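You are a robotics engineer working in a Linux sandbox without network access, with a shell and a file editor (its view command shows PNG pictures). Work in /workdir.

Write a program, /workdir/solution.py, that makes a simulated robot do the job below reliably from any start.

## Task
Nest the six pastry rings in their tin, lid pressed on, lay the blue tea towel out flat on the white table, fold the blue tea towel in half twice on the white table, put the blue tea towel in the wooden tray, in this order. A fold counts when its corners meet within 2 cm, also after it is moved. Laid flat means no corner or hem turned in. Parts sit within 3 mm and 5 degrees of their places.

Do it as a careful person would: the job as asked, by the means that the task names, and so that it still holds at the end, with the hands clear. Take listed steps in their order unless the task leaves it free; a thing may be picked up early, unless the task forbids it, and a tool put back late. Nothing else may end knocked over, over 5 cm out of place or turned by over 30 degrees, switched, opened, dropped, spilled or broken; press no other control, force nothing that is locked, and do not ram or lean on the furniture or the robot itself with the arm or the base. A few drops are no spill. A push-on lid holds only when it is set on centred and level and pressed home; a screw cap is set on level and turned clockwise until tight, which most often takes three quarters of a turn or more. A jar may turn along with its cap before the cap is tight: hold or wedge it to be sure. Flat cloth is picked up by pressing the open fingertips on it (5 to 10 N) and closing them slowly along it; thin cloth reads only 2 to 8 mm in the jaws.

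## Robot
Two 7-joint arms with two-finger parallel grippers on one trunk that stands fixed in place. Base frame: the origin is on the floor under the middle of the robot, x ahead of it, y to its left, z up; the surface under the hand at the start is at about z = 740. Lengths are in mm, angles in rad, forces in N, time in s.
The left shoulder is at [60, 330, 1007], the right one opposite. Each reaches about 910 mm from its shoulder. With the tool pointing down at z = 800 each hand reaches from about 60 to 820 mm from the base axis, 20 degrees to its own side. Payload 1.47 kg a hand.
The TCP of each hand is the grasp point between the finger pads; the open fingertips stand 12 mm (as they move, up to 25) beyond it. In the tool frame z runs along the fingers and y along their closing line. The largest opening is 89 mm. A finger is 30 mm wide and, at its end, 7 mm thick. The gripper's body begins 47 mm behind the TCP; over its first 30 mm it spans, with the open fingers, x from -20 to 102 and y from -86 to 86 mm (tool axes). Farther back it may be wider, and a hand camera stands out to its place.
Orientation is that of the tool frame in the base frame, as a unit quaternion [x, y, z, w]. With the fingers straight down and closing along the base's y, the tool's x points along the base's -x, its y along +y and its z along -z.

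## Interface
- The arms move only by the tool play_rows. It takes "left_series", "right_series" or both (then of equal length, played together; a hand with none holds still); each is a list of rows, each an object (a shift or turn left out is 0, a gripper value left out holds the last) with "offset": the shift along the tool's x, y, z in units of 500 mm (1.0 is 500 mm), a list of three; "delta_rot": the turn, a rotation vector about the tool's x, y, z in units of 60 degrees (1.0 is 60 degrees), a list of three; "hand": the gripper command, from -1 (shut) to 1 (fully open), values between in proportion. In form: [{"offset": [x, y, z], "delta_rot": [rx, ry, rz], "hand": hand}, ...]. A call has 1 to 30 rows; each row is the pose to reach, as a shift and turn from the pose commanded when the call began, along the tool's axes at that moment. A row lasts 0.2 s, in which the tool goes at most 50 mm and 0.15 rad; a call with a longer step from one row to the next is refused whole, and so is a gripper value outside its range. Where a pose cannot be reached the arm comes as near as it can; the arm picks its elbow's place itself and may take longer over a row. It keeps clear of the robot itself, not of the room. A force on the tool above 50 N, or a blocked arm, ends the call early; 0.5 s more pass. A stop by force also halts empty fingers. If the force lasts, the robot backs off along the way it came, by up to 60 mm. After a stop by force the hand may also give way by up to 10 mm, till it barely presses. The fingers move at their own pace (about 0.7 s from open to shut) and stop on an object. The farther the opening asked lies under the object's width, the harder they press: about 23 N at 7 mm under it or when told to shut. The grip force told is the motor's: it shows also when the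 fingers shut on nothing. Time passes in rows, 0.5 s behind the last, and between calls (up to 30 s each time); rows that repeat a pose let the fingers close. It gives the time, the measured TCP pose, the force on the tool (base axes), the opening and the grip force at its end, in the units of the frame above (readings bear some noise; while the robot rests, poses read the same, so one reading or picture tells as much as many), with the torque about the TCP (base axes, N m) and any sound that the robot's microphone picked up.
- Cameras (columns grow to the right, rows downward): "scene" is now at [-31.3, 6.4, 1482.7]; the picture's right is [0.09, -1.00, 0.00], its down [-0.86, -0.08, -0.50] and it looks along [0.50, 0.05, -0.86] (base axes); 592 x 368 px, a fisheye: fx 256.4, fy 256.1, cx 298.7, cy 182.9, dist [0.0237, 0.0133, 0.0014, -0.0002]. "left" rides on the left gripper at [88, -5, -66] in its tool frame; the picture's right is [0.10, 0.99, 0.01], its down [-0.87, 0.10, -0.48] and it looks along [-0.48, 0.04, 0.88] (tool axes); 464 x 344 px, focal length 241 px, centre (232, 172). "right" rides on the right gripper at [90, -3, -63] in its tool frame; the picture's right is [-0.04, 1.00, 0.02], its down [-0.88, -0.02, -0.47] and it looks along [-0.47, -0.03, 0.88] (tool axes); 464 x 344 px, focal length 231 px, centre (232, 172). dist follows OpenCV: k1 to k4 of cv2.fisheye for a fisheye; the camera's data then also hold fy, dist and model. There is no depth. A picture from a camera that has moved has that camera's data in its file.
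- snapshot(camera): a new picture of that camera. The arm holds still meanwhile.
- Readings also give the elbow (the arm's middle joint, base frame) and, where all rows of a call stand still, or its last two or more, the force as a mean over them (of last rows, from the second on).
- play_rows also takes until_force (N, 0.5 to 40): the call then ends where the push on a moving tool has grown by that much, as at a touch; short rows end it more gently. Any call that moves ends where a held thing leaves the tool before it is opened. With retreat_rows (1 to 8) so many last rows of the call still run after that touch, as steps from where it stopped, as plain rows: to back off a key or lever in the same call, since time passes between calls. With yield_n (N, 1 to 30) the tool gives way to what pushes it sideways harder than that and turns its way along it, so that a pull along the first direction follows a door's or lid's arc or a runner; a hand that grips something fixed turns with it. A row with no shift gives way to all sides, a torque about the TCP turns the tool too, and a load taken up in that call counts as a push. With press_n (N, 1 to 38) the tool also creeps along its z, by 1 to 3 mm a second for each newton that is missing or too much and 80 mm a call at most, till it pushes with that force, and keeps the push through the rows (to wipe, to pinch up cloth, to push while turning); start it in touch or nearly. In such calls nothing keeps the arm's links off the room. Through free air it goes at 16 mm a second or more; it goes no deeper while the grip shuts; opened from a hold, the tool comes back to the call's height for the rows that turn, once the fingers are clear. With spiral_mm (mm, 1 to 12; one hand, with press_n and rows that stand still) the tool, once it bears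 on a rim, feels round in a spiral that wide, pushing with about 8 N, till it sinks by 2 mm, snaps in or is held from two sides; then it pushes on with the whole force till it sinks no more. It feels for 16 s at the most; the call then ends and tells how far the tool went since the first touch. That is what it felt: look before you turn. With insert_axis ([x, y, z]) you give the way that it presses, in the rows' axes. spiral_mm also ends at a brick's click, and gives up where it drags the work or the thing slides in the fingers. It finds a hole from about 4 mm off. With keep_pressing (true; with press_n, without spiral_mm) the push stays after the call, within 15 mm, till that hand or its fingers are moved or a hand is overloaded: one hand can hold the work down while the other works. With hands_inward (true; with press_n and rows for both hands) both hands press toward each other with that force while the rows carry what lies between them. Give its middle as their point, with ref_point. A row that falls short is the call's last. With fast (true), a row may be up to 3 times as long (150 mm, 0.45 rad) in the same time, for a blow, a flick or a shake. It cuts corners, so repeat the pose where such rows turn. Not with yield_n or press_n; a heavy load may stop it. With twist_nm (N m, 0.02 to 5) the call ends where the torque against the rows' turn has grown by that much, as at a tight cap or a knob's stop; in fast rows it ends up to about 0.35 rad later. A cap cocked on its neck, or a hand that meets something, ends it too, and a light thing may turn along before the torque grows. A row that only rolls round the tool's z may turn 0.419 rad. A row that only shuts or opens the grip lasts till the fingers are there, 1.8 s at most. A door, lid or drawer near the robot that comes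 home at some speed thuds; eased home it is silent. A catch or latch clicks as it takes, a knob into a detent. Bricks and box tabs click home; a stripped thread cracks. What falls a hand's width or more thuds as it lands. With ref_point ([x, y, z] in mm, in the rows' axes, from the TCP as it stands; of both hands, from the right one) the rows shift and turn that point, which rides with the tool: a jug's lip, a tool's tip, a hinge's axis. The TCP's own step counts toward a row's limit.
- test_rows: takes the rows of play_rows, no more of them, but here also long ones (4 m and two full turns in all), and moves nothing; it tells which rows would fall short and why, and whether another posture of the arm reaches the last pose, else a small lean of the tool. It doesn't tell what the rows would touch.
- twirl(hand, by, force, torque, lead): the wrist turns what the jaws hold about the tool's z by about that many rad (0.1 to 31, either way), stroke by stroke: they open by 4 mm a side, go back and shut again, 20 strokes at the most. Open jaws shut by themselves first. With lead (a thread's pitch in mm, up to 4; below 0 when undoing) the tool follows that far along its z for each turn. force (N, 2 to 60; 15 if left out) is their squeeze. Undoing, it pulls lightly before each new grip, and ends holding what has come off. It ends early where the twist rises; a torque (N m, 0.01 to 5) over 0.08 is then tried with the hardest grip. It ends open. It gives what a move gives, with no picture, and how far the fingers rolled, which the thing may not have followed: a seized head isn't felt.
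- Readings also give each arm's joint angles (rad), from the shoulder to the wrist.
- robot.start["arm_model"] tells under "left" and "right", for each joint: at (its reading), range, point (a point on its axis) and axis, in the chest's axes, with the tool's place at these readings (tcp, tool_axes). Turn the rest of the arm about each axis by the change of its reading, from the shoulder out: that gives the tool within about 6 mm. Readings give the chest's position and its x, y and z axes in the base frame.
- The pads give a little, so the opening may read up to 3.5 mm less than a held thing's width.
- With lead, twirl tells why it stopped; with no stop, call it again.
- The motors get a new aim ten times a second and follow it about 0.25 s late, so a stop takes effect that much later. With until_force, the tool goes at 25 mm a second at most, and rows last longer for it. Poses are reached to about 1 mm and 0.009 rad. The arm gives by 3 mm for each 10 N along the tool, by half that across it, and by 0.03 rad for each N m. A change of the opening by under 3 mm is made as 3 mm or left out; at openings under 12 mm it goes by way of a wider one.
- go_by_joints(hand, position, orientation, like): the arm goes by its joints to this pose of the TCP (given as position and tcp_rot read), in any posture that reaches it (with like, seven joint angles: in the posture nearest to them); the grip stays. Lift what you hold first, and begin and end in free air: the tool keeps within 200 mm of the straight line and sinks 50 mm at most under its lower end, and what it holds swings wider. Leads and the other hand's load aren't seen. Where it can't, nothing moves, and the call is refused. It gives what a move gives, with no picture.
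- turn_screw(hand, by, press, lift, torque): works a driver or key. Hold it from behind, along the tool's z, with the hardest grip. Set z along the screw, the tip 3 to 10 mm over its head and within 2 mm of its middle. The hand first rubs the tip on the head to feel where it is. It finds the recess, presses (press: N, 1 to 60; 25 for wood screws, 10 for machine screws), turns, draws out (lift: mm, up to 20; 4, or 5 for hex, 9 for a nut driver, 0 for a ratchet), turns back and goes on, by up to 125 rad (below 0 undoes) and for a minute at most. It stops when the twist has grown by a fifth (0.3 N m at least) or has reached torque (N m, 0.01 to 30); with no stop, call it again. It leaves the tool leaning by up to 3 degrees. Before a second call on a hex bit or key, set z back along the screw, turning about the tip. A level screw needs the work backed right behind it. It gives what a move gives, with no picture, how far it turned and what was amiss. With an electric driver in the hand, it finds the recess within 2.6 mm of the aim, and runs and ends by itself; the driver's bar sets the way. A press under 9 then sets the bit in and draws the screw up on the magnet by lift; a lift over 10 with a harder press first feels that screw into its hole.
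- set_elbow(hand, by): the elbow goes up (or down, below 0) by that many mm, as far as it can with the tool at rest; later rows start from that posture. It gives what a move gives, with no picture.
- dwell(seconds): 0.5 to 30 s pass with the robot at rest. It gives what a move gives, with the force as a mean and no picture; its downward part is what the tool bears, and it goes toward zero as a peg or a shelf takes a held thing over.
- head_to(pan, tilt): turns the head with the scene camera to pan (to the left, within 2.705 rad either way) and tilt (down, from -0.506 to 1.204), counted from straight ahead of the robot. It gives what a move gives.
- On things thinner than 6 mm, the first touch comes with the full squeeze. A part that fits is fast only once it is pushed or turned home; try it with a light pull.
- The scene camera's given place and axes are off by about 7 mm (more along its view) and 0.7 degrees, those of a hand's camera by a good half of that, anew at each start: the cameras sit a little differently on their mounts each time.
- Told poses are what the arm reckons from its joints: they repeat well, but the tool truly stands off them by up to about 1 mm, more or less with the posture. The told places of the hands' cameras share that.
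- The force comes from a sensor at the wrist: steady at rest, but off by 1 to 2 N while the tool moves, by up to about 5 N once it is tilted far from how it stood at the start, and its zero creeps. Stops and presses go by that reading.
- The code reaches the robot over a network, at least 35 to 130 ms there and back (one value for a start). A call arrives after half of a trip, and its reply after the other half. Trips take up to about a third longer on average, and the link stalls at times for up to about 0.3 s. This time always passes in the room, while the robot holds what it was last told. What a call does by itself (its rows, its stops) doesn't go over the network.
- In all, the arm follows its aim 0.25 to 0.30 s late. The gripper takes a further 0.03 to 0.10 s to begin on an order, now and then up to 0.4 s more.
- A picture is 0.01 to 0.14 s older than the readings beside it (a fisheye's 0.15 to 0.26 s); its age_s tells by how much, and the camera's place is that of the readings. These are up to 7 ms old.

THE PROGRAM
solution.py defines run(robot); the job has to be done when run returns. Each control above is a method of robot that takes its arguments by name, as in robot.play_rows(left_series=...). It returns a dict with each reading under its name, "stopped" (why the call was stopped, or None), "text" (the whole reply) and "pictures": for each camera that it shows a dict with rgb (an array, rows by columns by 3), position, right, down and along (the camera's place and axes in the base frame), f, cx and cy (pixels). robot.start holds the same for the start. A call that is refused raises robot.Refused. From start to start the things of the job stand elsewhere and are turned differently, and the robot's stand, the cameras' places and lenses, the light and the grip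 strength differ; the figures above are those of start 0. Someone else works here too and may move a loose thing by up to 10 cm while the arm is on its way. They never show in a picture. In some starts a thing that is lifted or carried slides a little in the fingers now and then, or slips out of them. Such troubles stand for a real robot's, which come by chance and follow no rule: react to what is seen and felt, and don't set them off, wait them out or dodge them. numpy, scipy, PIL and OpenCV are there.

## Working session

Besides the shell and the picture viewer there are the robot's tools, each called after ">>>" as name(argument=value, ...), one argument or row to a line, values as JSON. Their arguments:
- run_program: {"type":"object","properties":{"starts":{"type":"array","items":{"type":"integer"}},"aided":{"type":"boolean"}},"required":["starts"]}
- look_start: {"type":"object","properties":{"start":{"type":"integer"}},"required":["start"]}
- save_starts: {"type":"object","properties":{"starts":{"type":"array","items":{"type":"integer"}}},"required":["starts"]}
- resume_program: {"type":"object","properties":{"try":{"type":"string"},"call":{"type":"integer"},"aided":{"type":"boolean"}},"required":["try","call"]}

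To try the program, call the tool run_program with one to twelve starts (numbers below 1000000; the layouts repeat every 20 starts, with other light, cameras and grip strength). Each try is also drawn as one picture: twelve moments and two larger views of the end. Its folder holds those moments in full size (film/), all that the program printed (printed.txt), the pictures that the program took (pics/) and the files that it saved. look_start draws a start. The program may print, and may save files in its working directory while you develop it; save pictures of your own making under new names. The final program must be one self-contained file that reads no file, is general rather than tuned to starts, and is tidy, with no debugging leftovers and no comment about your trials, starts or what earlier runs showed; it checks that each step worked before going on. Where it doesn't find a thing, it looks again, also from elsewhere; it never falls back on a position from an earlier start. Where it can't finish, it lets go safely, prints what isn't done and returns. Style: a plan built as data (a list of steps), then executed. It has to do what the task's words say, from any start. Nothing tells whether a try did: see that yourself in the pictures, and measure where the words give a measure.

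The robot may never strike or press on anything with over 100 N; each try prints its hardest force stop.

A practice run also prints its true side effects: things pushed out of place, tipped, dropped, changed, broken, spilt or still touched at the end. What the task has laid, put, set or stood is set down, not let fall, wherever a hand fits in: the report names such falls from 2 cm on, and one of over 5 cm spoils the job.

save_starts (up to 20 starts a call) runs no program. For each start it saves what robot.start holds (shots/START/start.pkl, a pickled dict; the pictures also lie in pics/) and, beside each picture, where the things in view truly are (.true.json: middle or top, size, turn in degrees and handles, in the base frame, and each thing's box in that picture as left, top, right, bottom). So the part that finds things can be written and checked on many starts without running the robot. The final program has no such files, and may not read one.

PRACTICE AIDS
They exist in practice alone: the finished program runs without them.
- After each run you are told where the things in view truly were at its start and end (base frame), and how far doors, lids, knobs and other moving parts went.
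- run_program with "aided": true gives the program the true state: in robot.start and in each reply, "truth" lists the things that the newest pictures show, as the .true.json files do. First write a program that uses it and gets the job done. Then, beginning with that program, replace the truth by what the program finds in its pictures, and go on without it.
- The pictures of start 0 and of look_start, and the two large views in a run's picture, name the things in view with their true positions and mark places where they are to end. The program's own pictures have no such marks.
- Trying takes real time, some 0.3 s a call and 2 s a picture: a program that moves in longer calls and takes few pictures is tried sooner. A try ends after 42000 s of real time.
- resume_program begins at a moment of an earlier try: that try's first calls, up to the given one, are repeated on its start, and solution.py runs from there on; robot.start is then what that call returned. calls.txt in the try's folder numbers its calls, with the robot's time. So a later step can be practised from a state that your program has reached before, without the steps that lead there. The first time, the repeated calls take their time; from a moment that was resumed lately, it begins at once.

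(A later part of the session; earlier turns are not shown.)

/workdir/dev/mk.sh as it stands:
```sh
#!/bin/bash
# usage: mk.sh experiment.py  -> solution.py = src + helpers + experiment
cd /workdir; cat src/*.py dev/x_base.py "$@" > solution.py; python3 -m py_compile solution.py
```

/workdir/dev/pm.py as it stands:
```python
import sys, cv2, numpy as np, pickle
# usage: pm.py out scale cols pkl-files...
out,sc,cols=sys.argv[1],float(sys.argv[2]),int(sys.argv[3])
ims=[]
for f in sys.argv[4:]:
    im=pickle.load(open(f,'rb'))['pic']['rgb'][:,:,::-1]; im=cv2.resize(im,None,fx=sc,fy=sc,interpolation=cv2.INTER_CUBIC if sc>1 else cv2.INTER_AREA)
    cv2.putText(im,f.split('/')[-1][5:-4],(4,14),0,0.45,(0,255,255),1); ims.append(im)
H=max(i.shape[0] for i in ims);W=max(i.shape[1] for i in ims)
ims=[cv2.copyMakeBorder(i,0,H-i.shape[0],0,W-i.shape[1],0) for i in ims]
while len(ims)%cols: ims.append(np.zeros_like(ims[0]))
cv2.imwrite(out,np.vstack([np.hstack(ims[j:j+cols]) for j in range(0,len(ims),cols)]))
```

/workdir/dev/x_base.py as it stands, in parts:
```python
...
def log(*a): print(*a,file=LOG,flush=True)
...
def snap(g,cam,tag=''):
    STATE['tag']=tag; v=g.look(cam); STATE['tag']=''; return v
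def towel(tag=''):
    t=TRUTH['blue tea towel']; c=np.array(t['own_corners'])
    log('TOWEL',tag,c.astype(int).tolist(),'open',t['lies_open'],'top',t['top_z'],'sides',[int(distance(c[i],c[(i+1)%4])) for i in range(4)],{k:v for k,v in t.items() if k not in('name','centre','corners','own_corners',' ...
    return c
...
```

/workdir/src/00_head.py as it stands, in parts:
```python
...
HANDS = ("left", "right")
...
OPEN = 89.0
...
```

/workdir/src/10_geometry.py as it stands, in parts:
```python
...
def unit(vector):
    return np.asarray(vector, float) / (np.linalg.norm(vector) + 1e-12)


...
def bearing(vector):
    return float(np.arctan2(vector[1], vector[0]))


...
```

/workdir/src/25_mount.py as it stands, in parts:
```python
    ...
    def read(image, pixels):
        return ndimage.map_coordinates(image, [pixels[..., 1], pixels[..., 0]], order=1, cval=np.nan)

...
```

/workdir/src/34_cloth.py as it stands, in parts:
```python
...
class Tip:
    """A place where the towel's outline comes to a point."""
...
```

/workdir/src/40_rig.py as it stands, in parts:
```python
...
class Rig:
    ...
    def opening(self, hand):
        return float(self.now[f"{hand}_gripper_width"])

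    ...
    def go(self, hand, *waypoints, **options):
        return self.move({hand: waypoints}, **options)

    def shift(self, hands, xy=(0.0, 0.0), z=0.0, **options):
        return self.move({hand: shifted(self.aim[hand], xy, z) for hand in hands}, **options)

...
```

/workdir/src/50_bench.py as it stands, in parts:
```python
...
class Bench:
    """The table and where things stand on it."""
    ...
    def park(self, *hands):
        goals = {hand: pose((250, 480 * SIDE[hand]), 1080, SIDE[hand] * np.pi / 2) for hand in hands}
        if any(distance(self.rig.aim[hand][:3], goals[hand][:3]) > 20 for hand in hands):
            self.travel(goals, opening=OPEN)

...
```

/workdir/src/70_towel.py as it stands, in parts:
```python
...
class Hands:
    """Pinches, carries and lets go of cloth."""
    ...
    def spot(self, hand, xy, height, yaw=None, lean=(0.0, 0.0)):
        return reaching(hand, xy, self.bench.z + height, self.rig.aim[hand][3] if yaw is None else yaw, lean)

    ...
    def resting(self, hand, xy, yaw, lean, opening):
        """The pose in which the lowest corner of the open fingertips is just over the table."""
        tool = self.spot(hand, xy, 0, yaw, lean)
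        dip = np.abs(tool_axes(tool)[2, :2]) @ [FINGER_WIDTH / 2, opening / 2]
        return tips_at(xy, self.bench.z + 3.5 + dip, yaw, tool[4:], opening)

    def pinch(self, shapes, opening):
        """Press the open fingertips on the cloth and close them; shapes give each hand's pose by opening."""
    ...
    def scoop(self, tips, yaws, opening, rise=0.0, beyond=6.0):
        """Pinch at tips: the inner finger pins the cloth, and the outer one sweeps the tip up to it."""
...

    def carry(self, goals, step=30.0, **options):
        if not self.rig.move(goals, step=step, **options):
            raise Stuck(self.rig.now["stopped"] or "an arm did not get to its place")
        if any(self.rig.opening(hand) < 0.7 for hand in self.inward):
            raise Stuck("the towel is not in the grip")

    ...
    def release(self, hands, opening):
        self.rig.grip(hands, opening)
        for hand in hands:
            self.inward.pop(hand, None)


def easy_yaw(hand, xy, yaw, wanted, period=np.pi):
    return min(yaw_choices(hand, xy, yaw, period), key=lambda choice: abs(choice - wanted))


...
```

```bash
cd /workdir && f() { ls $1/snap_*{take_,after,stuck}*.pkl | sort | sed -n "$2"; }; python3 dev/pm.py view/a.png 0.6 5 $(f runs/030_start1 '2,3p;5,8p;9,12p') $(f runs/030_start11 '2,3p;5,6p;8p') $(f runs/030_start17 '2,3p;5,6p;8p'); grep -B3 -A12 "STUCK" runs/030_start1/log.txt | sed -n '/STEP lid/q;p' | tail -5 | cut -c1-200; grep -B9 "did not go into" runs/030_start1/log.txt | cut -c1-220
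```

```text
--
  #162 play 1  t=220 real 1.3    ('l', [384.7, 185.7, 823.9], [-0.1, -0.1, -0.2], 35.0)
  #163 play 2  t=221 real 0.8    ('l', [385.2, 186.2, 883.6], [0.1, -0.2, -0.2], 35.0)
< set_down (., left, Part([385.4, 186.1] r37 1.65)) -> None 
STUCK a part did not go into its place
< fetch (., 37.00) -> Part([486.7, 269.0] r37 1.65) (Part([486.4, 219.2] r34 1.52), [-0.2, 0.2])TRUE tin [486. 218.] smalles[0 1 0]/0 very sm[1 1 0]/0 small p[0 1 0]/0 medium [1 1 0]/0 large p[-1  0  0]/0 largest[0 1 0]/
  #157 play 2  t=213 real 1.2    ('l', [486.3, 219.5, 837.0], [0.0, 0.0, -0.1], 19.8)
  #158 play 7 {'until_force': 4} t=215 real 3.8 l changed by as much as was asked; the commanded pose now lies on the    ('l', [486.3, 218.5, 828.1], [-0.3, -0.3, 0.7], 19.8)
  #159 play 1  t=216 real 1.9    ('l', [486.1, 219.5, 836.3], [0.0, -0.1, -0.4], 19.8)
  #160 play 5  t=218 real 1.9    ('l', [385.4, 186.1, 837.8], [-0.3, -0.1, -0.1], 19.8)
  #161 play 12 {'until_force': 3} t=219 real 1.3 stopped in row 4 (left hand): the held thing left the tool; th   ('l', [384.8, 185.7, 823.8], [-0.2, -0.3, -0.3], 12.9)
  #162 play 1  t=220 real 1.3    ('l', [384.7, 185.7, 823.9], [-0.1, -0.1, -0.2], 35.0)
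  #163 play 2  t=221 real 0.8    ('l', [385.2, 186.2, 883.6], [0.1, -0.2, -0.2], 35.0)
< set_down (., left, Part([385.4, 186.1] r37 1.65)) -> None 
STUCK a part did not go into its place
```

View /workdir/view/a.png

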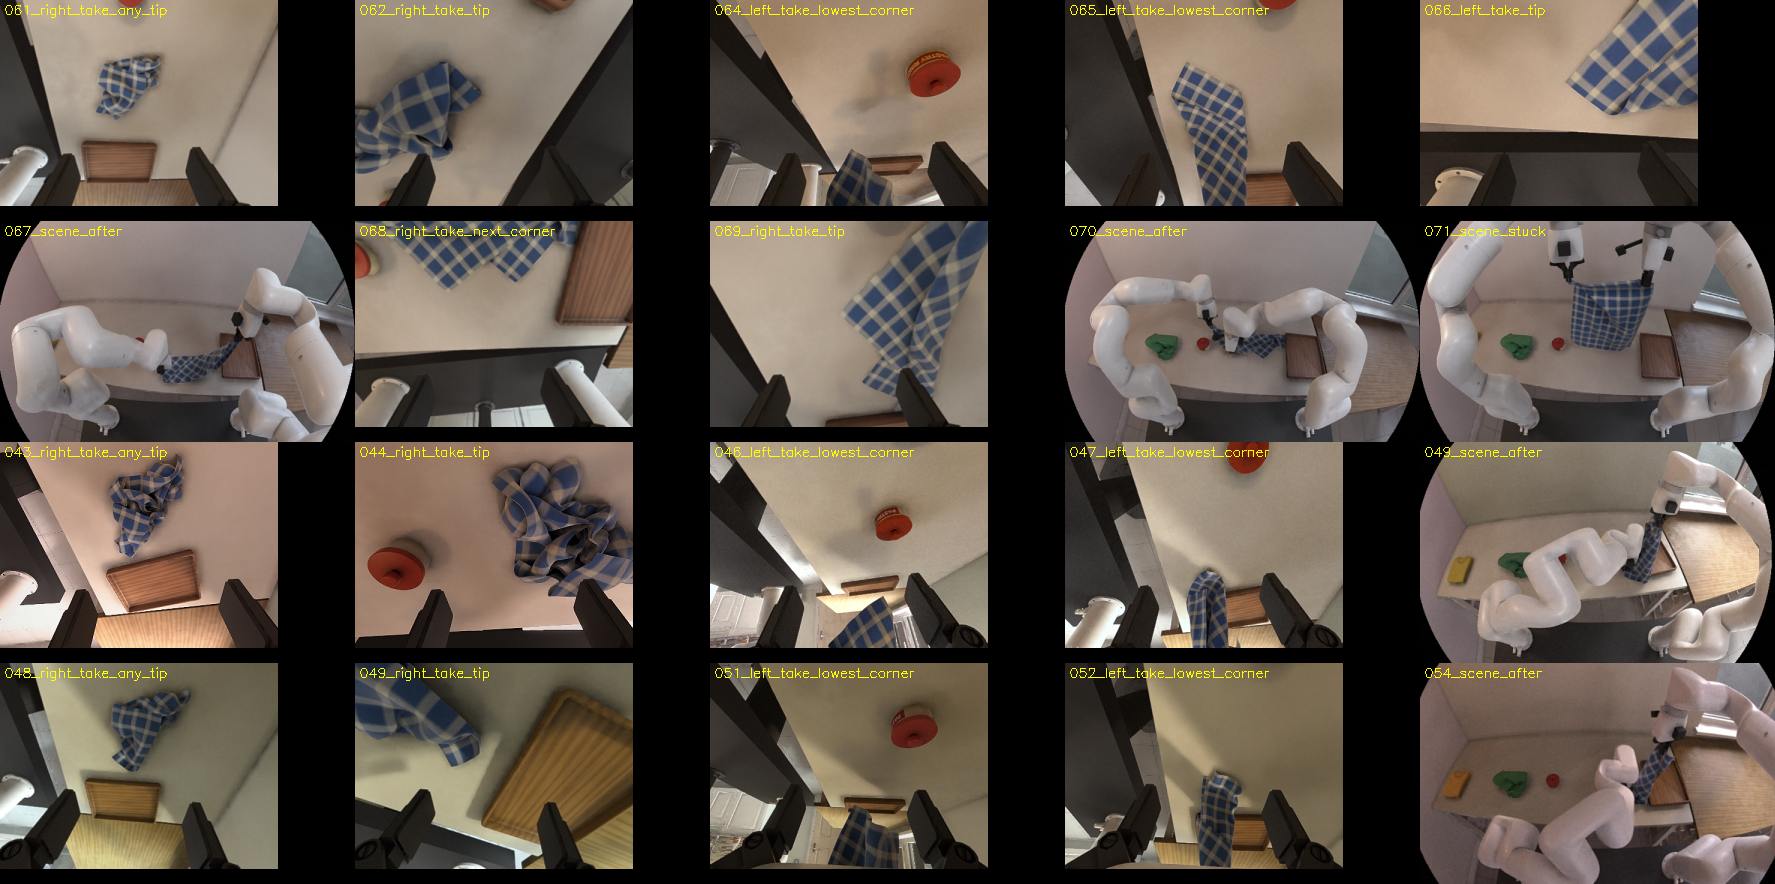

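```bash
cd /workdir && python3 - <<'E'
s=open('src/70_towel.py').read()
s=s.replace('''    def carry(self, goals, step=30.0, **options):''','''    def gather(self, places, yaws, opening, leans=None):
        """Pinch up a pleat between both fingers."""
        tools = {hand: self.resting(hand, places[hand], yaws[hand], (leans or {}).get(hand, (0.0, 0.0)), opening)
                 for hand in places}
        self.pinch({hand: lambda _, tool=tool: tool for hand, tool in tools.items()}, opening)

    def carry(self, goals, step=30.0, **options):''')
open('src/70_towel.py','w').write(s)
E
cat > dev/y3.py <<'E'
def run(robot):
    b=Bench(robot); H=Hands(b); g=b.rig; h='right'; g.shift(HANDS,z=100); b.park('left')
    for kind in 'ABC':
        snap(g,'scene'); c=towel('start '+kind)[:,:2]; i=unit(unit(c[0]-c[1])+unit(c[2]-c[1])); a=bearing(i)
        if kind=='A': p=c[1]+38*i; H.gather({h:p},{h:easy_yaw(h,p,a,-2.4)},40)
        if kind=='B': p=c[1]+48*i; H.gather({h:p},{h:easy_yaw(h,p,a+np.pi/2,-1)},40)
        if kind=='C': p=c[1]+34*i; H.scoop({h:Tip(c[1],i,0)},{h:easy_yaw(h,p,a+np.pi/2,-1)},40)
        snap(g,h,kind+'pinched'); towel('pinched'); log(g.opening(h))
        H.carry({h:H.spot(h,p+80*i,170)},hold=2); snap(g,h,kind+'lifted'); towel('lifted'); log(g.opening(h))
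        H.carry({h:[H.spot(h,p+10*i,40,None,-0.3*i),H.spot(h,p,16,None,-0.5*i)]},step=20); snap(g,h,kind+'laid'); towel('laid')
        H.release([h],30); H.carry({h:H.spot(h,p-10*i,45,None,-0.5*i)},opening=60); g.go(h,H.spot(h,c[1]+[0,-40],90,-1.57),opening=OPEN); snap(g,h,kind+'released'); towel('released')
E
dev/mk.sh dev/y_base.py dev/y3.py
```

```text
(no output)
```

>>> resume_program(
  try="013_start0",
  call=290,
  aided=true,
)

```text
start 0: the program ran to its end; ended at 442 s after 41 calls; force stops 0; side effects: none; picture: runs/031_start0/film.png
truly, at the start (base frame, mm): smallest pastry ring middle [458.0, 148.0, 755.0], turned -138.0 degrees; very small pastry ring middle [397.0, -103.0, 755.0], turned -126.0 degrees; small pastry ring middle [386.0, 46.0, 755.0], turned -3.0 degrees; medium pastry ring middle [412.0, 328.0, 755.0], turned 118.0 degrees; large pastry ring middle [631.0, 111.0, 755.0], turned 9.0 degrees; largest pastry ring middle [502.0, -196.0, 755.0], turned -89.0 degrees; tin lid middle [428.0, 243.0, 754.0], turned -159.0 degrees; blue tea towel middle [645.0, -49.0, 764.0], its own corners [[736.0, 48.0, 741.0], [753.0, -44.0, 741.0], [528.0, -127.0, 741.0], [679.0, -43.0, 780.0]], 19% lying open; white table top [662.0, 359.0, 740.0], turned -84.0 degrees; linen tray top [658.0, -350.0, 746.0], turned -75.0 degrees; ring tin middle [581.0, 253.0, 759.0], turned -68.0 degrees; wooden tray middle [658.0, -350.0, 755.0], turned -75.0 degrees; green t-shirt middle [535.0, 528.0, 768.0], its own corners (two of the hem, then the upper outer ends) [[592.0, 475.0, 742.0], [501.0, 503.0, 741.0], [592.0, 593.0, 741.0], [580.0, 549.0, 777.0]], the middle of its top edge [569.0, 556.0, 769.0], 22% lying open
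truly, at the end (base frame, mm): largest pastry ring middle [400.0, -429.0, 755.0], turned -90.0 degrees; tin lid middle [583.0, 251.0, 784.0], turned -158.0 degrees; blue tea towel middle [615.0, -16.0, 741.0], its own corners [[360.0, 113.0, 746.0], [411.0, -210.0, 741.0], [865.0, -154.0, 741.0], [823.0, 167.0, 756.0]], 100% lying open; white table top [662.0, 359.0, 740.0], turned -84.0 degrees; wooden tray middle [658.0, -350.0, 755.0], turned -75.0 degrees; green t-shirt middle [535.0, 528.0, 768.0], its own corners (two of the hem, then the upper outer ends) [[592.0, 475.0, 742.0], [501.0, 503.0, 741.0], [592.0, 593.0, 741.0], [580.0, 549.0, 777.0]], the middle of its top edge [569.0, 556.0, 769.0], 22% lying open
```

```bash
cd /workdir; grep -v "^  #" runs/031*/log.txt | cut -c1-170; python3 dev/pm.py view/a.png 0.7 4 runs/031*/snap*right*.pkl
```

```text
  ! clearance 111 slack -18
left hand out of reach, approached as far as the arm can: row 3 (row 3: the arm is stretched; short by 12.0 mm and 0.0 rad)
right_position: [848.3, -126.1, 963.6]
right_tcp_rot: [0.876, 0.421, 0.232,   ('l', [815.2, 165.2, 951.2], [0.3, -0.4, -0.4], 0.0) ('r', [848.3, -126.1, 963.6], [-0.5, 1.0, 0.4], 0.0)
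  ! clearance 112 slack -11
TOWEL start A [[379, 140, 746], [416, -188, 741], [883, -136, 741], [843, 181, 755]] open 1.0 top 755.0 sides [330, 469, 319, 465] {}
TOWEL pinched [[366, 120, 747], [415, -189, 778], [865, -153, 741], [830, 169, 756]] open 0.96 top 778.0 sides [314, 452, 324, 466] {}
2.5
TOWEL lifted [[367, 108, 743], [466, -125, 928], [865, -153, 741], [830, 169, 756]] open 0.85 top 928.0 sides [313, 441, 324, 467] {}
2.5
TOWEL laid [[364, 120, 747], [425, -178, 790], [865, -153, 741], [829, 169, 756]] open 0.96 top 790.0 sides [307, 443, 324, 467] {}
TOWEL released [[364, 120, 746], [405, -204, 741], [865, -153, 741], [829, 169, 756]] open 0.99 top 756.0 sides [326, 462, 324, 467] {}
TOWEL start B [[364, 120, 746], [405, -204, 741], [865, -153, 741], [829, 169, 756]] open 0.99 top 756.0 sides [326, 462, 324, 467] {}
TOWEL pinched [[361, 117, 746], [425, -190, 741], [866, -153, 741], [824, 168, 756]] open 0.98 top 773.0 sides [313, 442, 324, 465] {}
2.5
TOWEL lifted [[362, 101, 743], [482, -116, 882], [864, -154, 741], [824, 167, 756]] open 0.84 top 923.0 sides [284, 408, 323, 466] {}
2.5
TOWEL laid [[360, 114, 746], [422, -193, 741], [865, -154, 741], [823, 167, 756]] open 0.98 top 767.0 sides [313, 444, 324, 466] {}
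TOWEL released [[360, 114, 746], [408, -211, 741], [865, -154, 741], [823, 167, 756]] open 0.99 top 756.0 sides [328, 460, 324, 466] {}
TOWEL start C [[360, 114, 746], [408, -211, 741], [865, -154, 741], [823, 167, 756]] open 0.99 top 756.0 sides [328, 460, 324, 466] {}
< scoop (., {right:Tip(place=array([ 408., -211.]), inward=array([0.6052176 , 0.79606008]), angle=0)}, {right:-0.65}, 40) -> None (88.90, 2.50)
TOWEL pinched [[360, 114, 746], [428, -184, 766], [865, -154, 741], [823, 167, 756]] open 0.99 top 782.0 sides [306, 438, 324, 466] {}
2.5
TOWEL lifted [[360, 109, 744], [476, -120, 916], [865, -154, 741], [823, 167, 756]] open 0.88 top 932.0 sides [309, 427, 324, 466] {}
2.5
TOWEL laid [[360, 113, 746], [430, -182, 761], [865, -154, 741], [823, 167, 756]] open 0.99 top 775.0 sides [303, 436, 324, 466] {}
TOWEL released [[360, 113, 746], [411, -210, 741], [865, -154, 741], [823, 167, 756]] open 1.0 top 756.0 sides [327, 457, 324, 466] {}
```

View /workdir/view/a.png

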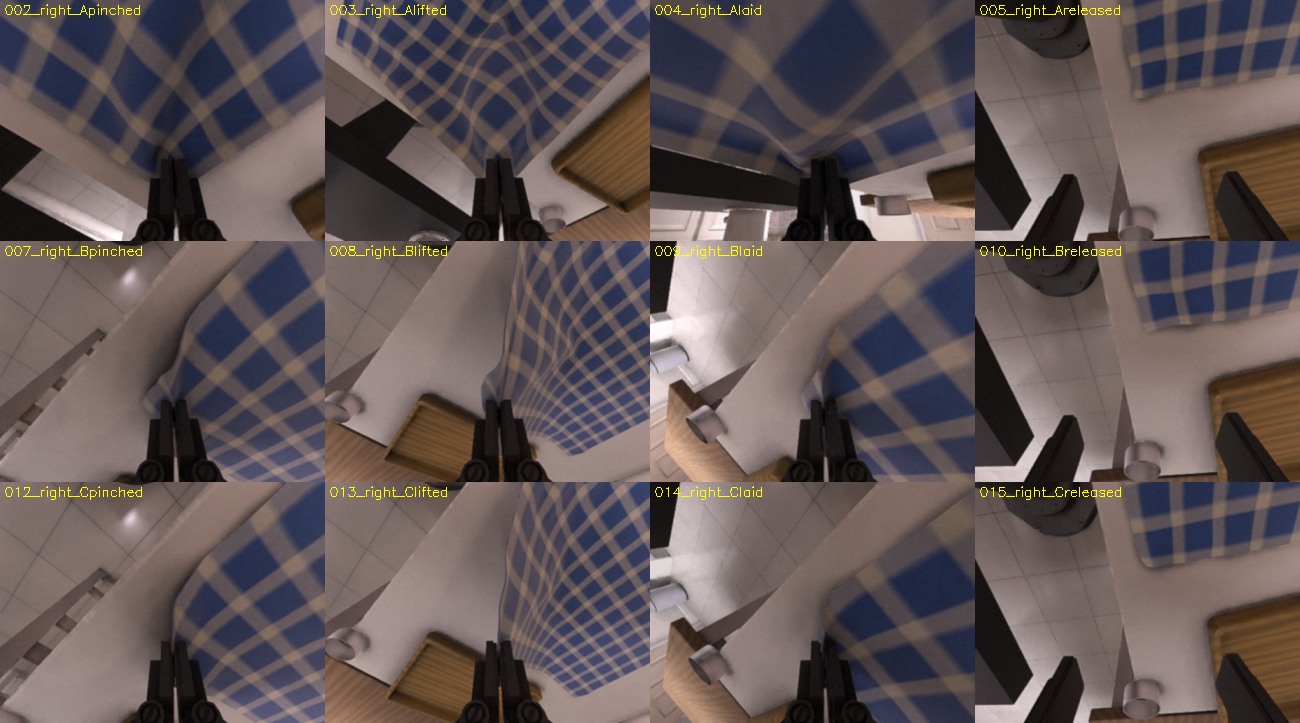

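```bash
cd /workdir && ls src dev && wc -l src/* && cat src/00_head.py src/10_geometry.py src/20_view.py src/34_cloth.py src/35_arms.py
```

```text
dev:
base0.py
base1.py
common.py
geo.py
lay.py
lg.sh
mk.sh
mont.py
overview.py
par.py
pm.py
t1.py
t2.py
t3.py
t4.py
t5.py
t6.py
t7.py
t_cal.py
t_cal2.py
t_coarse.py
t_mount.py
top.py
x1.py
x10.py
x11.py
x11h.py
x12.py
x13.py
x13h.py
x14.py
x15.py
x15h.py
x16.py
x17.py
x18.py
x19.py
x2.py
x3.py
x4.py
x5.py
x5h.py
x6.py
x7.py
x8.py
x9.py
x_base.py
y1.py
y2.py
y3.py
y_base.py

src:
00_head.py
10_geometry.py
20_view.py
25_mount.py
30_circles.py
32_scene.py
34_cloth.py
35_arms.py
40_rig.py
50_bench.py
60_tin.py
70_towel.py
   50 src/00_head.py
   80 src/10_geometry.py
   90 src/20_view.py
   67 src/25_mount.py
  136 src/30_circles.py
   64 src/32_scene.py
   69 src/34_cloth.py
   48 src/35_arms.py
  104 src/40_rig.py
  122 src/50_bench.py
  212 src/60_tin.py
  226 src/70_towel.py
 1268 total
"""Nest six pastry rings in their tin, close it, then spread, fold and put away a tea towel.

Lengths are in mm, angles in rad and forces in N; places are in the robot's base frame.
"""
from dataclasses import dataclass
from functools import partial

import cv2
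import numpy as np
from scipy import ndimage, optimize, signal
from scipy.spatial.transform import Rotation

HANDS = ("left", "right")
SIDE = {"left": 1, "right": -1}
OTHER = {"left": "right", "right": "left"}
SHOULDER = {hand: np.array([60.0, 330.0 * SIDE[hand]]) for hand in HANDS}
EASY_REACH = 630.0  # from the shoulder, seen from above, with the tool pointing down
SHOULDER_Z = 1007.0
ARM_LENGTH = 636.0  # from the shoulder to the wrist's bend, a little short of straight
WRIST_CRANK = 76.0
WRIST_LENGTH = 247.0
WRIST_RANGE = 2.85
OPEN = 89.0
FINGER_WIDTH = 30.0
FINGER_THICKNESS = 7.0
ROUGH_TABLE_Z = 740.0

RING_NAMES = ("largest", "large", "medium", "small", "very small", "smallest")
RING_RADII = (29.5, 25.7, 21.9, 18.1, 14.3, 10.5)
RING_HEIGHT = 30.0
WALL = 1.8
TIN_RADIUS = 34.1
TIN_HEIGHT = 37.0
TIN_FLOOR = 4.0
LID_RADIUS = 37.0
LID_HEIGHT = 9.0
LID_SEAT = 30.0  # the height of the lid's lower edge on the closed tin
KNOB_RADIUS = 11.0
KNOB_TOP = 28.0
TRAY_SIZE = (300.0, 230.0)
TRAY_HEIGHT = 30.0
TRAY_FLOOR = 6.0
TOWEL_LENGTH = 470.0
TOWEL_WIDTH = 330.0


class Stuck(Exception):
    """A step cannot be finished."""


# ---------------------------------------------------------------- geometry


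def unit(vector):
    return np.asarray(vector, float) / (np.linalg.norm(vector) + 1e-12)


def distance(a, b):
    return float(np.linalg.norm(np.subtract(a, b)))


def heading(angle):
    return np.stack([np.cos(angle), np.sin(angle)], axis=-1)


def bearing(vector):
    return float(np.arctan2(vector[1], vector[0]))


def wrap(angle, period=2 * np.pi):
    return (angle + period / 2) % period - period / 2


def at(xy, z):
    """Points of the plane, raised to the height z."""
    xy = np.asarray(xy, float)[..., :2]
    return np.concatenate([xy, np.broadcast_to(z, xy.shape[:-1])[..., None]], axis=-1)


def turn(vector):
    return Rotation.from_rotvec(vector).as_matrix()


def turn_vector(matrix):
    return Rotation.from_matrix(matrix).as_rotvec()


def pose(xy, z, yaw, lean=(0.0, 0.0)):
    """A tool pose: fingers down, the camera behind them looking toward yaw, then swung by lean."""
    return np.array([xy[0], xy[1], z, yaw, lean[0], lean[1]], float)


def tool_axes(tool):
    return turn([tool[5], -tool[4], 0]) @ turn([0, 0, tool[3]]) @ np.diag([-1.0, 1.0, -1.0])


def shifted(tool, xy=(0.0, 0.0), z=0.0):
    return tool + pose(xy, z, 0.0)


def fingertip(opening):
    """How far the fingertips stand beyond the TCP: they swing on links of 55 mm."""
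    return float(np.sqrt(55.0 ** 2 - (opening / 2 - 9.0) ** 2) - 30.0)


class Grid:
    """A patch of a level plane as an array: rows run along x, columns along y."""

    def __init__(self, low, high, cell):
        self.low = np.asarray(low, float)[:2]
        self.cell = cell
        self.shape = tuple(np.round((np.asarray(high)[:2] - self.low) / cell).astype(int) + 1)
        self.xy = self.place(np.moveaxis(np.indices(self.shape), 0, -1))

    @classmethod
    def around(cls, centre, half, cell):
        centre = np.asarray(centre, float)[:2]
        return cls(centre - half, centre + half, cell)

    def place(self, index):
        return self.low + np.asarray(index) * self.cell

    def index(self, xy):
        return (np.asarray(xy)[..., :2] - self.low) / self.cell

    def sample(self, values, xy):
        index = np.moveaxis(np.atleast_2d(self.index(xy)), -1, 0)
        return ndimage.map_coordinates(values.astype(np.float32), index, order=1)


# ---------------------------------------------------------------- pictures


class View:
    """A picture with its camera; `error` is the mount's shift and turn in the camera's axes."""

    def __init__(self, picture, error=None):
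        self.picture = picture
        self.rgb = picture["rgb"].astype(np.float32)
        self.usable = np.ones(self.rgb.shape[:2], np.float32)
        self.white = None
        self.correct(np.zeros(6) if error is None else error)

    def correct(self, error):
        told = np.array([self.picture[axis] for axis in ("right", "down", "along")], float)
        self.position = np.asarray(self.picture["position"], float) + error[:3] @ told
        self.axes = turn(error[3:]) @ told

    def project(self, points):
        picture = self.picture
        x, y, z = np.moveaxis((points - self.position) @ self.axes.T, -1, 0)
        if picture.get("model") == "fisheye":
            off_axis = np.hypot(x, y) + 1e-9
            angle = np.arctan2(off_axis, z)
            scale = angle * np.polyval([*picture["dist"][::-1], 1.0], angle ** 2) / off_axis
        else:
            scale = 1.0 / np.maximum(z, 1.0)
        return np.stack([picture["cx"] + picture["f"] * scale * x,
                         picture["cy"] + picture.get("fy", picture["f"]) * scale * y], axis=-1)

    def rays(self, pixels):
        picture = self.picture
        focal = [picture["f"], picture.get("fy", picture["f"])]
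        flat = (np.asarray(pixels, float) - [picture["cx"], picture["cy"]]) / focal
        if picture.get("model") == "fisheye":
            angle = bent = np.linalg.norm(flat, axis=-1, keepdims=True) + 1e-9
            for _ in range(6):
                angle = bent / np.polyval([*picture["dist"][::-1], 1.0], angle ** 2)
            flat = flat * np.tan(np.minimum(angle, 1.5)) / bent
        rays = at(flat, 1.0) @ self.axes
        return rays / np.linalg.norm(rays, axis=-1, keepdims=True)

    def on_plane(self, pixels, z):
        rays = self.rays(pixels)
        return self.position[:2] + rays[..., :2] * (z - self.position[2]) / rays[..., 2:]

    def sample(self, points, image=None):
        """Colours at a two-dimensional array of points, and which of them are in plain view."""
        pixels = self.project(points).astype(np.float32)
        values = cv2.remap(self.rgb if image is None else image, pixels, None, cv2.INTER_CUBIC,
                           borderMode=cv2.BORDER_REPLICATE)
        return values, cv2.remap(self.usable, pixels, None, cv2.INTER_LINEAR) > 0.99

    def tints(self):
        """Images of redness and blueness against green, both zero for the table's own colour."""
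        white = table_white(self) if self.white is None else self.white
        logs = np.log(cv2.GaussianBlur(self.rgb, (0, 0), 0.7) / white + 0.08).astype(np.float32)
        return logs[..., 0] - logs[..., 1], logs[..., 2] - logs[..., 1]

    def hide_gripper(self, tcp, axes, opening, margin):
        inner, tip = opening / 2, fingertip(opening)
        boxes = [((-15, 15), (inner, inner + 8), (-40, tip)),
                 ((-16, 16), (inner, inner + 13), (-40, tip - 11)),
                 ((-20, 20), (inner, inner + 36), (-70, tip - 50)),
                 ((-20, 22), (0, 86), (-70, -44))]
        for xs, ys, zs in boxes:
            spans = [(low - margin, high + margin) for low, high in (xs, ys, zs)]
            corners = np.stack(np.meshgrid(*spans), axis=-1).reshape(-1, 3)
            for side in (1, -1):
                pixels = self.project(tcp + (corners * [1, side, 1]) @ axes.T)
                cv2.fillConvexPoly(self.usable, cv2.convexHull(pixels.astype(np.int32)), 0)


def brightness(colours):
    return np.log(np.maximum(colours.mean(axis=-1), 0) + 25.0)


def table_white(view):
    """The table's colour: that of the picture's bright, even parts."""
    light = ndimage.gaussian_filter(brightness(view.rgb), 1.5)
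    even = (ndimage.maximum_filter(light, 15) - ndimage.minimum_filter(light, 15) < 0.1) & (view.usable > 0)
    even &= light > np.percentile(light, 40)
    return np.median(view.rgb[even if even.sum() > 200 else light >= np.percentile(light, 90)], axis=0)


def largest_patch(mask):
    labels, count = ndimage.label(mask)
    return labels == 1 + np.bincount(labels.ravel())[1:].argmax() if count else mask


# ---------------------------------------------------------------- the towel in pictures


@dataclass
class Tip:
    """A place where the towel's outline comes to a point."""
    place: np.ndarray
    inward: np.ndarray
    angle: float


def grown(mask, by, grid):
    return ndimage.distance_transform_edt(~mask) * grid.cell <= by


def towel_mask(views, grid, z):
    """The cells that the towel covers: its blue squares and the pale stripes beside them."""
    dye, seen = np.zeros(grid.shape), np.zeros(grid.shape)
    for view in views:
        red, blue = view.tints()
        values, in_view = view.sample(at(grid.xy, z), blue - red)
        weight = in_view / np.linalg.norm(at(grid.xy, z) - view.position, axis=-1) ** 8
        dye, seen = dye + values * weight, seen + weight
    dye /= seen + 1e-60
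    squares = ndimage.binary_opening(dye > 0.28, iterations=int(np.ceil(2 / grid.cell)))
    if not squares.any():
        raise Stuck("the towel is not in sight")
    near = largest_patch(grown(squares, 15, grid))
    around = grown(near, 25, grid) & ~near & (seen > 0)
    mask = near & (dye > 0.075 + np.clip(np.median(dye[around]) if around.any() else 0, -0.03, 0.05))
    return largest_patch(ndimage.binary_fill_holes(~grown(~grown(mask, 14, grid), 14, grid)))


def outline(mask, grid):
    """Points along a patch's border, 2 mm apart."""
    contours, _ = cv2.findContours(mask.astype(np.uint8), cv2.RETR_EXTERNAL, cv2.CHAIN_APPROX_NONE)
    points = ndimage.gaussian_filter1d(grid.place(max(contours, key=len)[:, 0, ::-1]), 1.5, axis=0, mode="wrap")
    points = np.vstack([points, points[:1]])
    run = np.r_[0, np.cumsum(np.linalg.norm(np.diff(points, axis=0), axis=1))]
    return np.stack([np.interp(np.arange(0, run[-1], 2.0), run, axis) for axis in points.T], axis=-1)


def tip_at(border, index):
    """The tip at a point of the border; where straight edges meet there, it is their crossing."""
    sides = [border[(index + way * np.arange(8, 36)) % len(border)] for way in (1, -1)]
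    middles = [side.mean(axis=0) for side in sides]
    ways = [unit(np.linspace(-1, 1, len(side)) @ side) for side in sides]
    angle = float(np.arccos(np.clip(ways[0] @ ways[1], -1, 1)))
    runs = np.linalg.lstsq(np.transpose([ways[0], -ways[1]]), middles[1] - middles[0], rcond=None)[0]
    crossing = middles[0] + runs[0] * ways[0]
    if abs(angle - np.pi / 2) < 0.35 and distance(crossing, border[index]) < 13:
        return Tip(crossing, unit(ways[0] + ways[1]), angle)
    return Tip(border[index], unit(np.mean(middles, axis=0) - border[index]), angle)


def find_tips(border):
    """The border's outward points."""
    chord = np.roll(border, -20, axis=0) - np.roll(border, 20, axis=0)
    out = border - np.roll(border, 20, axis=0)
    sense = np.sign(cv2.contourArea(border.astype(np.float32), oriented=True))
    bulge = sense * (out[:, 0] * chord[:, 1] - out[:, 1] * chord[:, 0]) / (np.linalg.norm(chord, axis=1) + 1e-9)
    peaks = (bulge > 16) & (bulge == ndimage.maximum_filter1d(bulge, 31, mode="wrap"))
    return [tip_at(border, index) for index in np.flatnonzero(peaks)]


def farthest_tip(border, direction):
    return tip_at(border, int(np.argmax(border @ direction)))


# ---------------------------------------------------------------- what the arms can do

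# A hand as balls in tool axes (x, y, z, radius): fingers, body, camera and wrist.
HAND_BALLS = np.array([(0, 0, 10, 24), (0, 0, -20, 34), (0, 42, -70, 36), (0, -42, -70, 36),
                       (0, 0, -115, 52), (0, 0, -170, 50), (0, 0, -240, 62),
                       (95, 0, -76, 32), (62, 0, -115, 22)], float)


def clearance(tool, other):
    """The gap between two hands."""
    first, second = (hand[:3] + HAND_BALLS[:, :3] @ tool_axes(hand).T for hand in (tool, other))
    apart = np.linalg.norm(first[:, None] - second, axis=-1)
    return float((apart - HAND_BALLS[:, 3] - HAND_BALLS[:, 3:]).min())


def arm_slack(hand, tool):
    """How much farther the arm could stretch."""
    fingers = tool_axes(tool)[:, 2]
    wrist = tool[:3] - WRIST_LENGTH * fingers - at(SHOULDER[hand], SHOULDER_Z)
    crank = unit(np.cross(fingers, [-wrist[1], wrist[0], 0]))
    return ARM_LENGTH - float(np.linalg.norm(wrist - WRIST_CRANK * crank))


def tips_at(xy, z, yaw, lean=(0.0, 0.0), opening=0.0):
    """The pose that puts the middle between the fingertips at a place."""
    tool = pose(xy, z, yaw, lean)
    tool[:3] -= fingertip(opening) * tool_axes(tool)[:, 2]
    return tool


def reaching(hand, xy, z, yaw, lean=(0.0, 0.0)):
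    """Like tips_at, with the fingers leaning outward as far as it takes to get there."""
    outward = unit(np.subtract(xy[:2], SHOULDER[hand]))
    tools = [tips_at(xy, z, yaw, lean + extra * outward) for extra in np.arange(0, 1.3, 0.025)]
    return max(tools, key=lambda tool: min(arm_slack(hand, tool), 0.0))


def wrist_turn(hand, xy, yaw):
    """How far a yaw turns the wrist from the middle of its range."""
    return abs(SIDE[hand] * (yaw - bearing(np.subtract(xy[:2], SHOULDER[hand]))) - np.pi)


def yaw_choices(hand, xy, yaw, period=np.pi):
    """The yaws that are the same to the jaws and that the wrist can take."""
    yaws = yaw + period * np.arange(-round(12 / period), round(12 / period) + 1)
    return [choice for choice in yaws if wrist_turn(hand, xy, choice) <= WRIST_RANGE]
```

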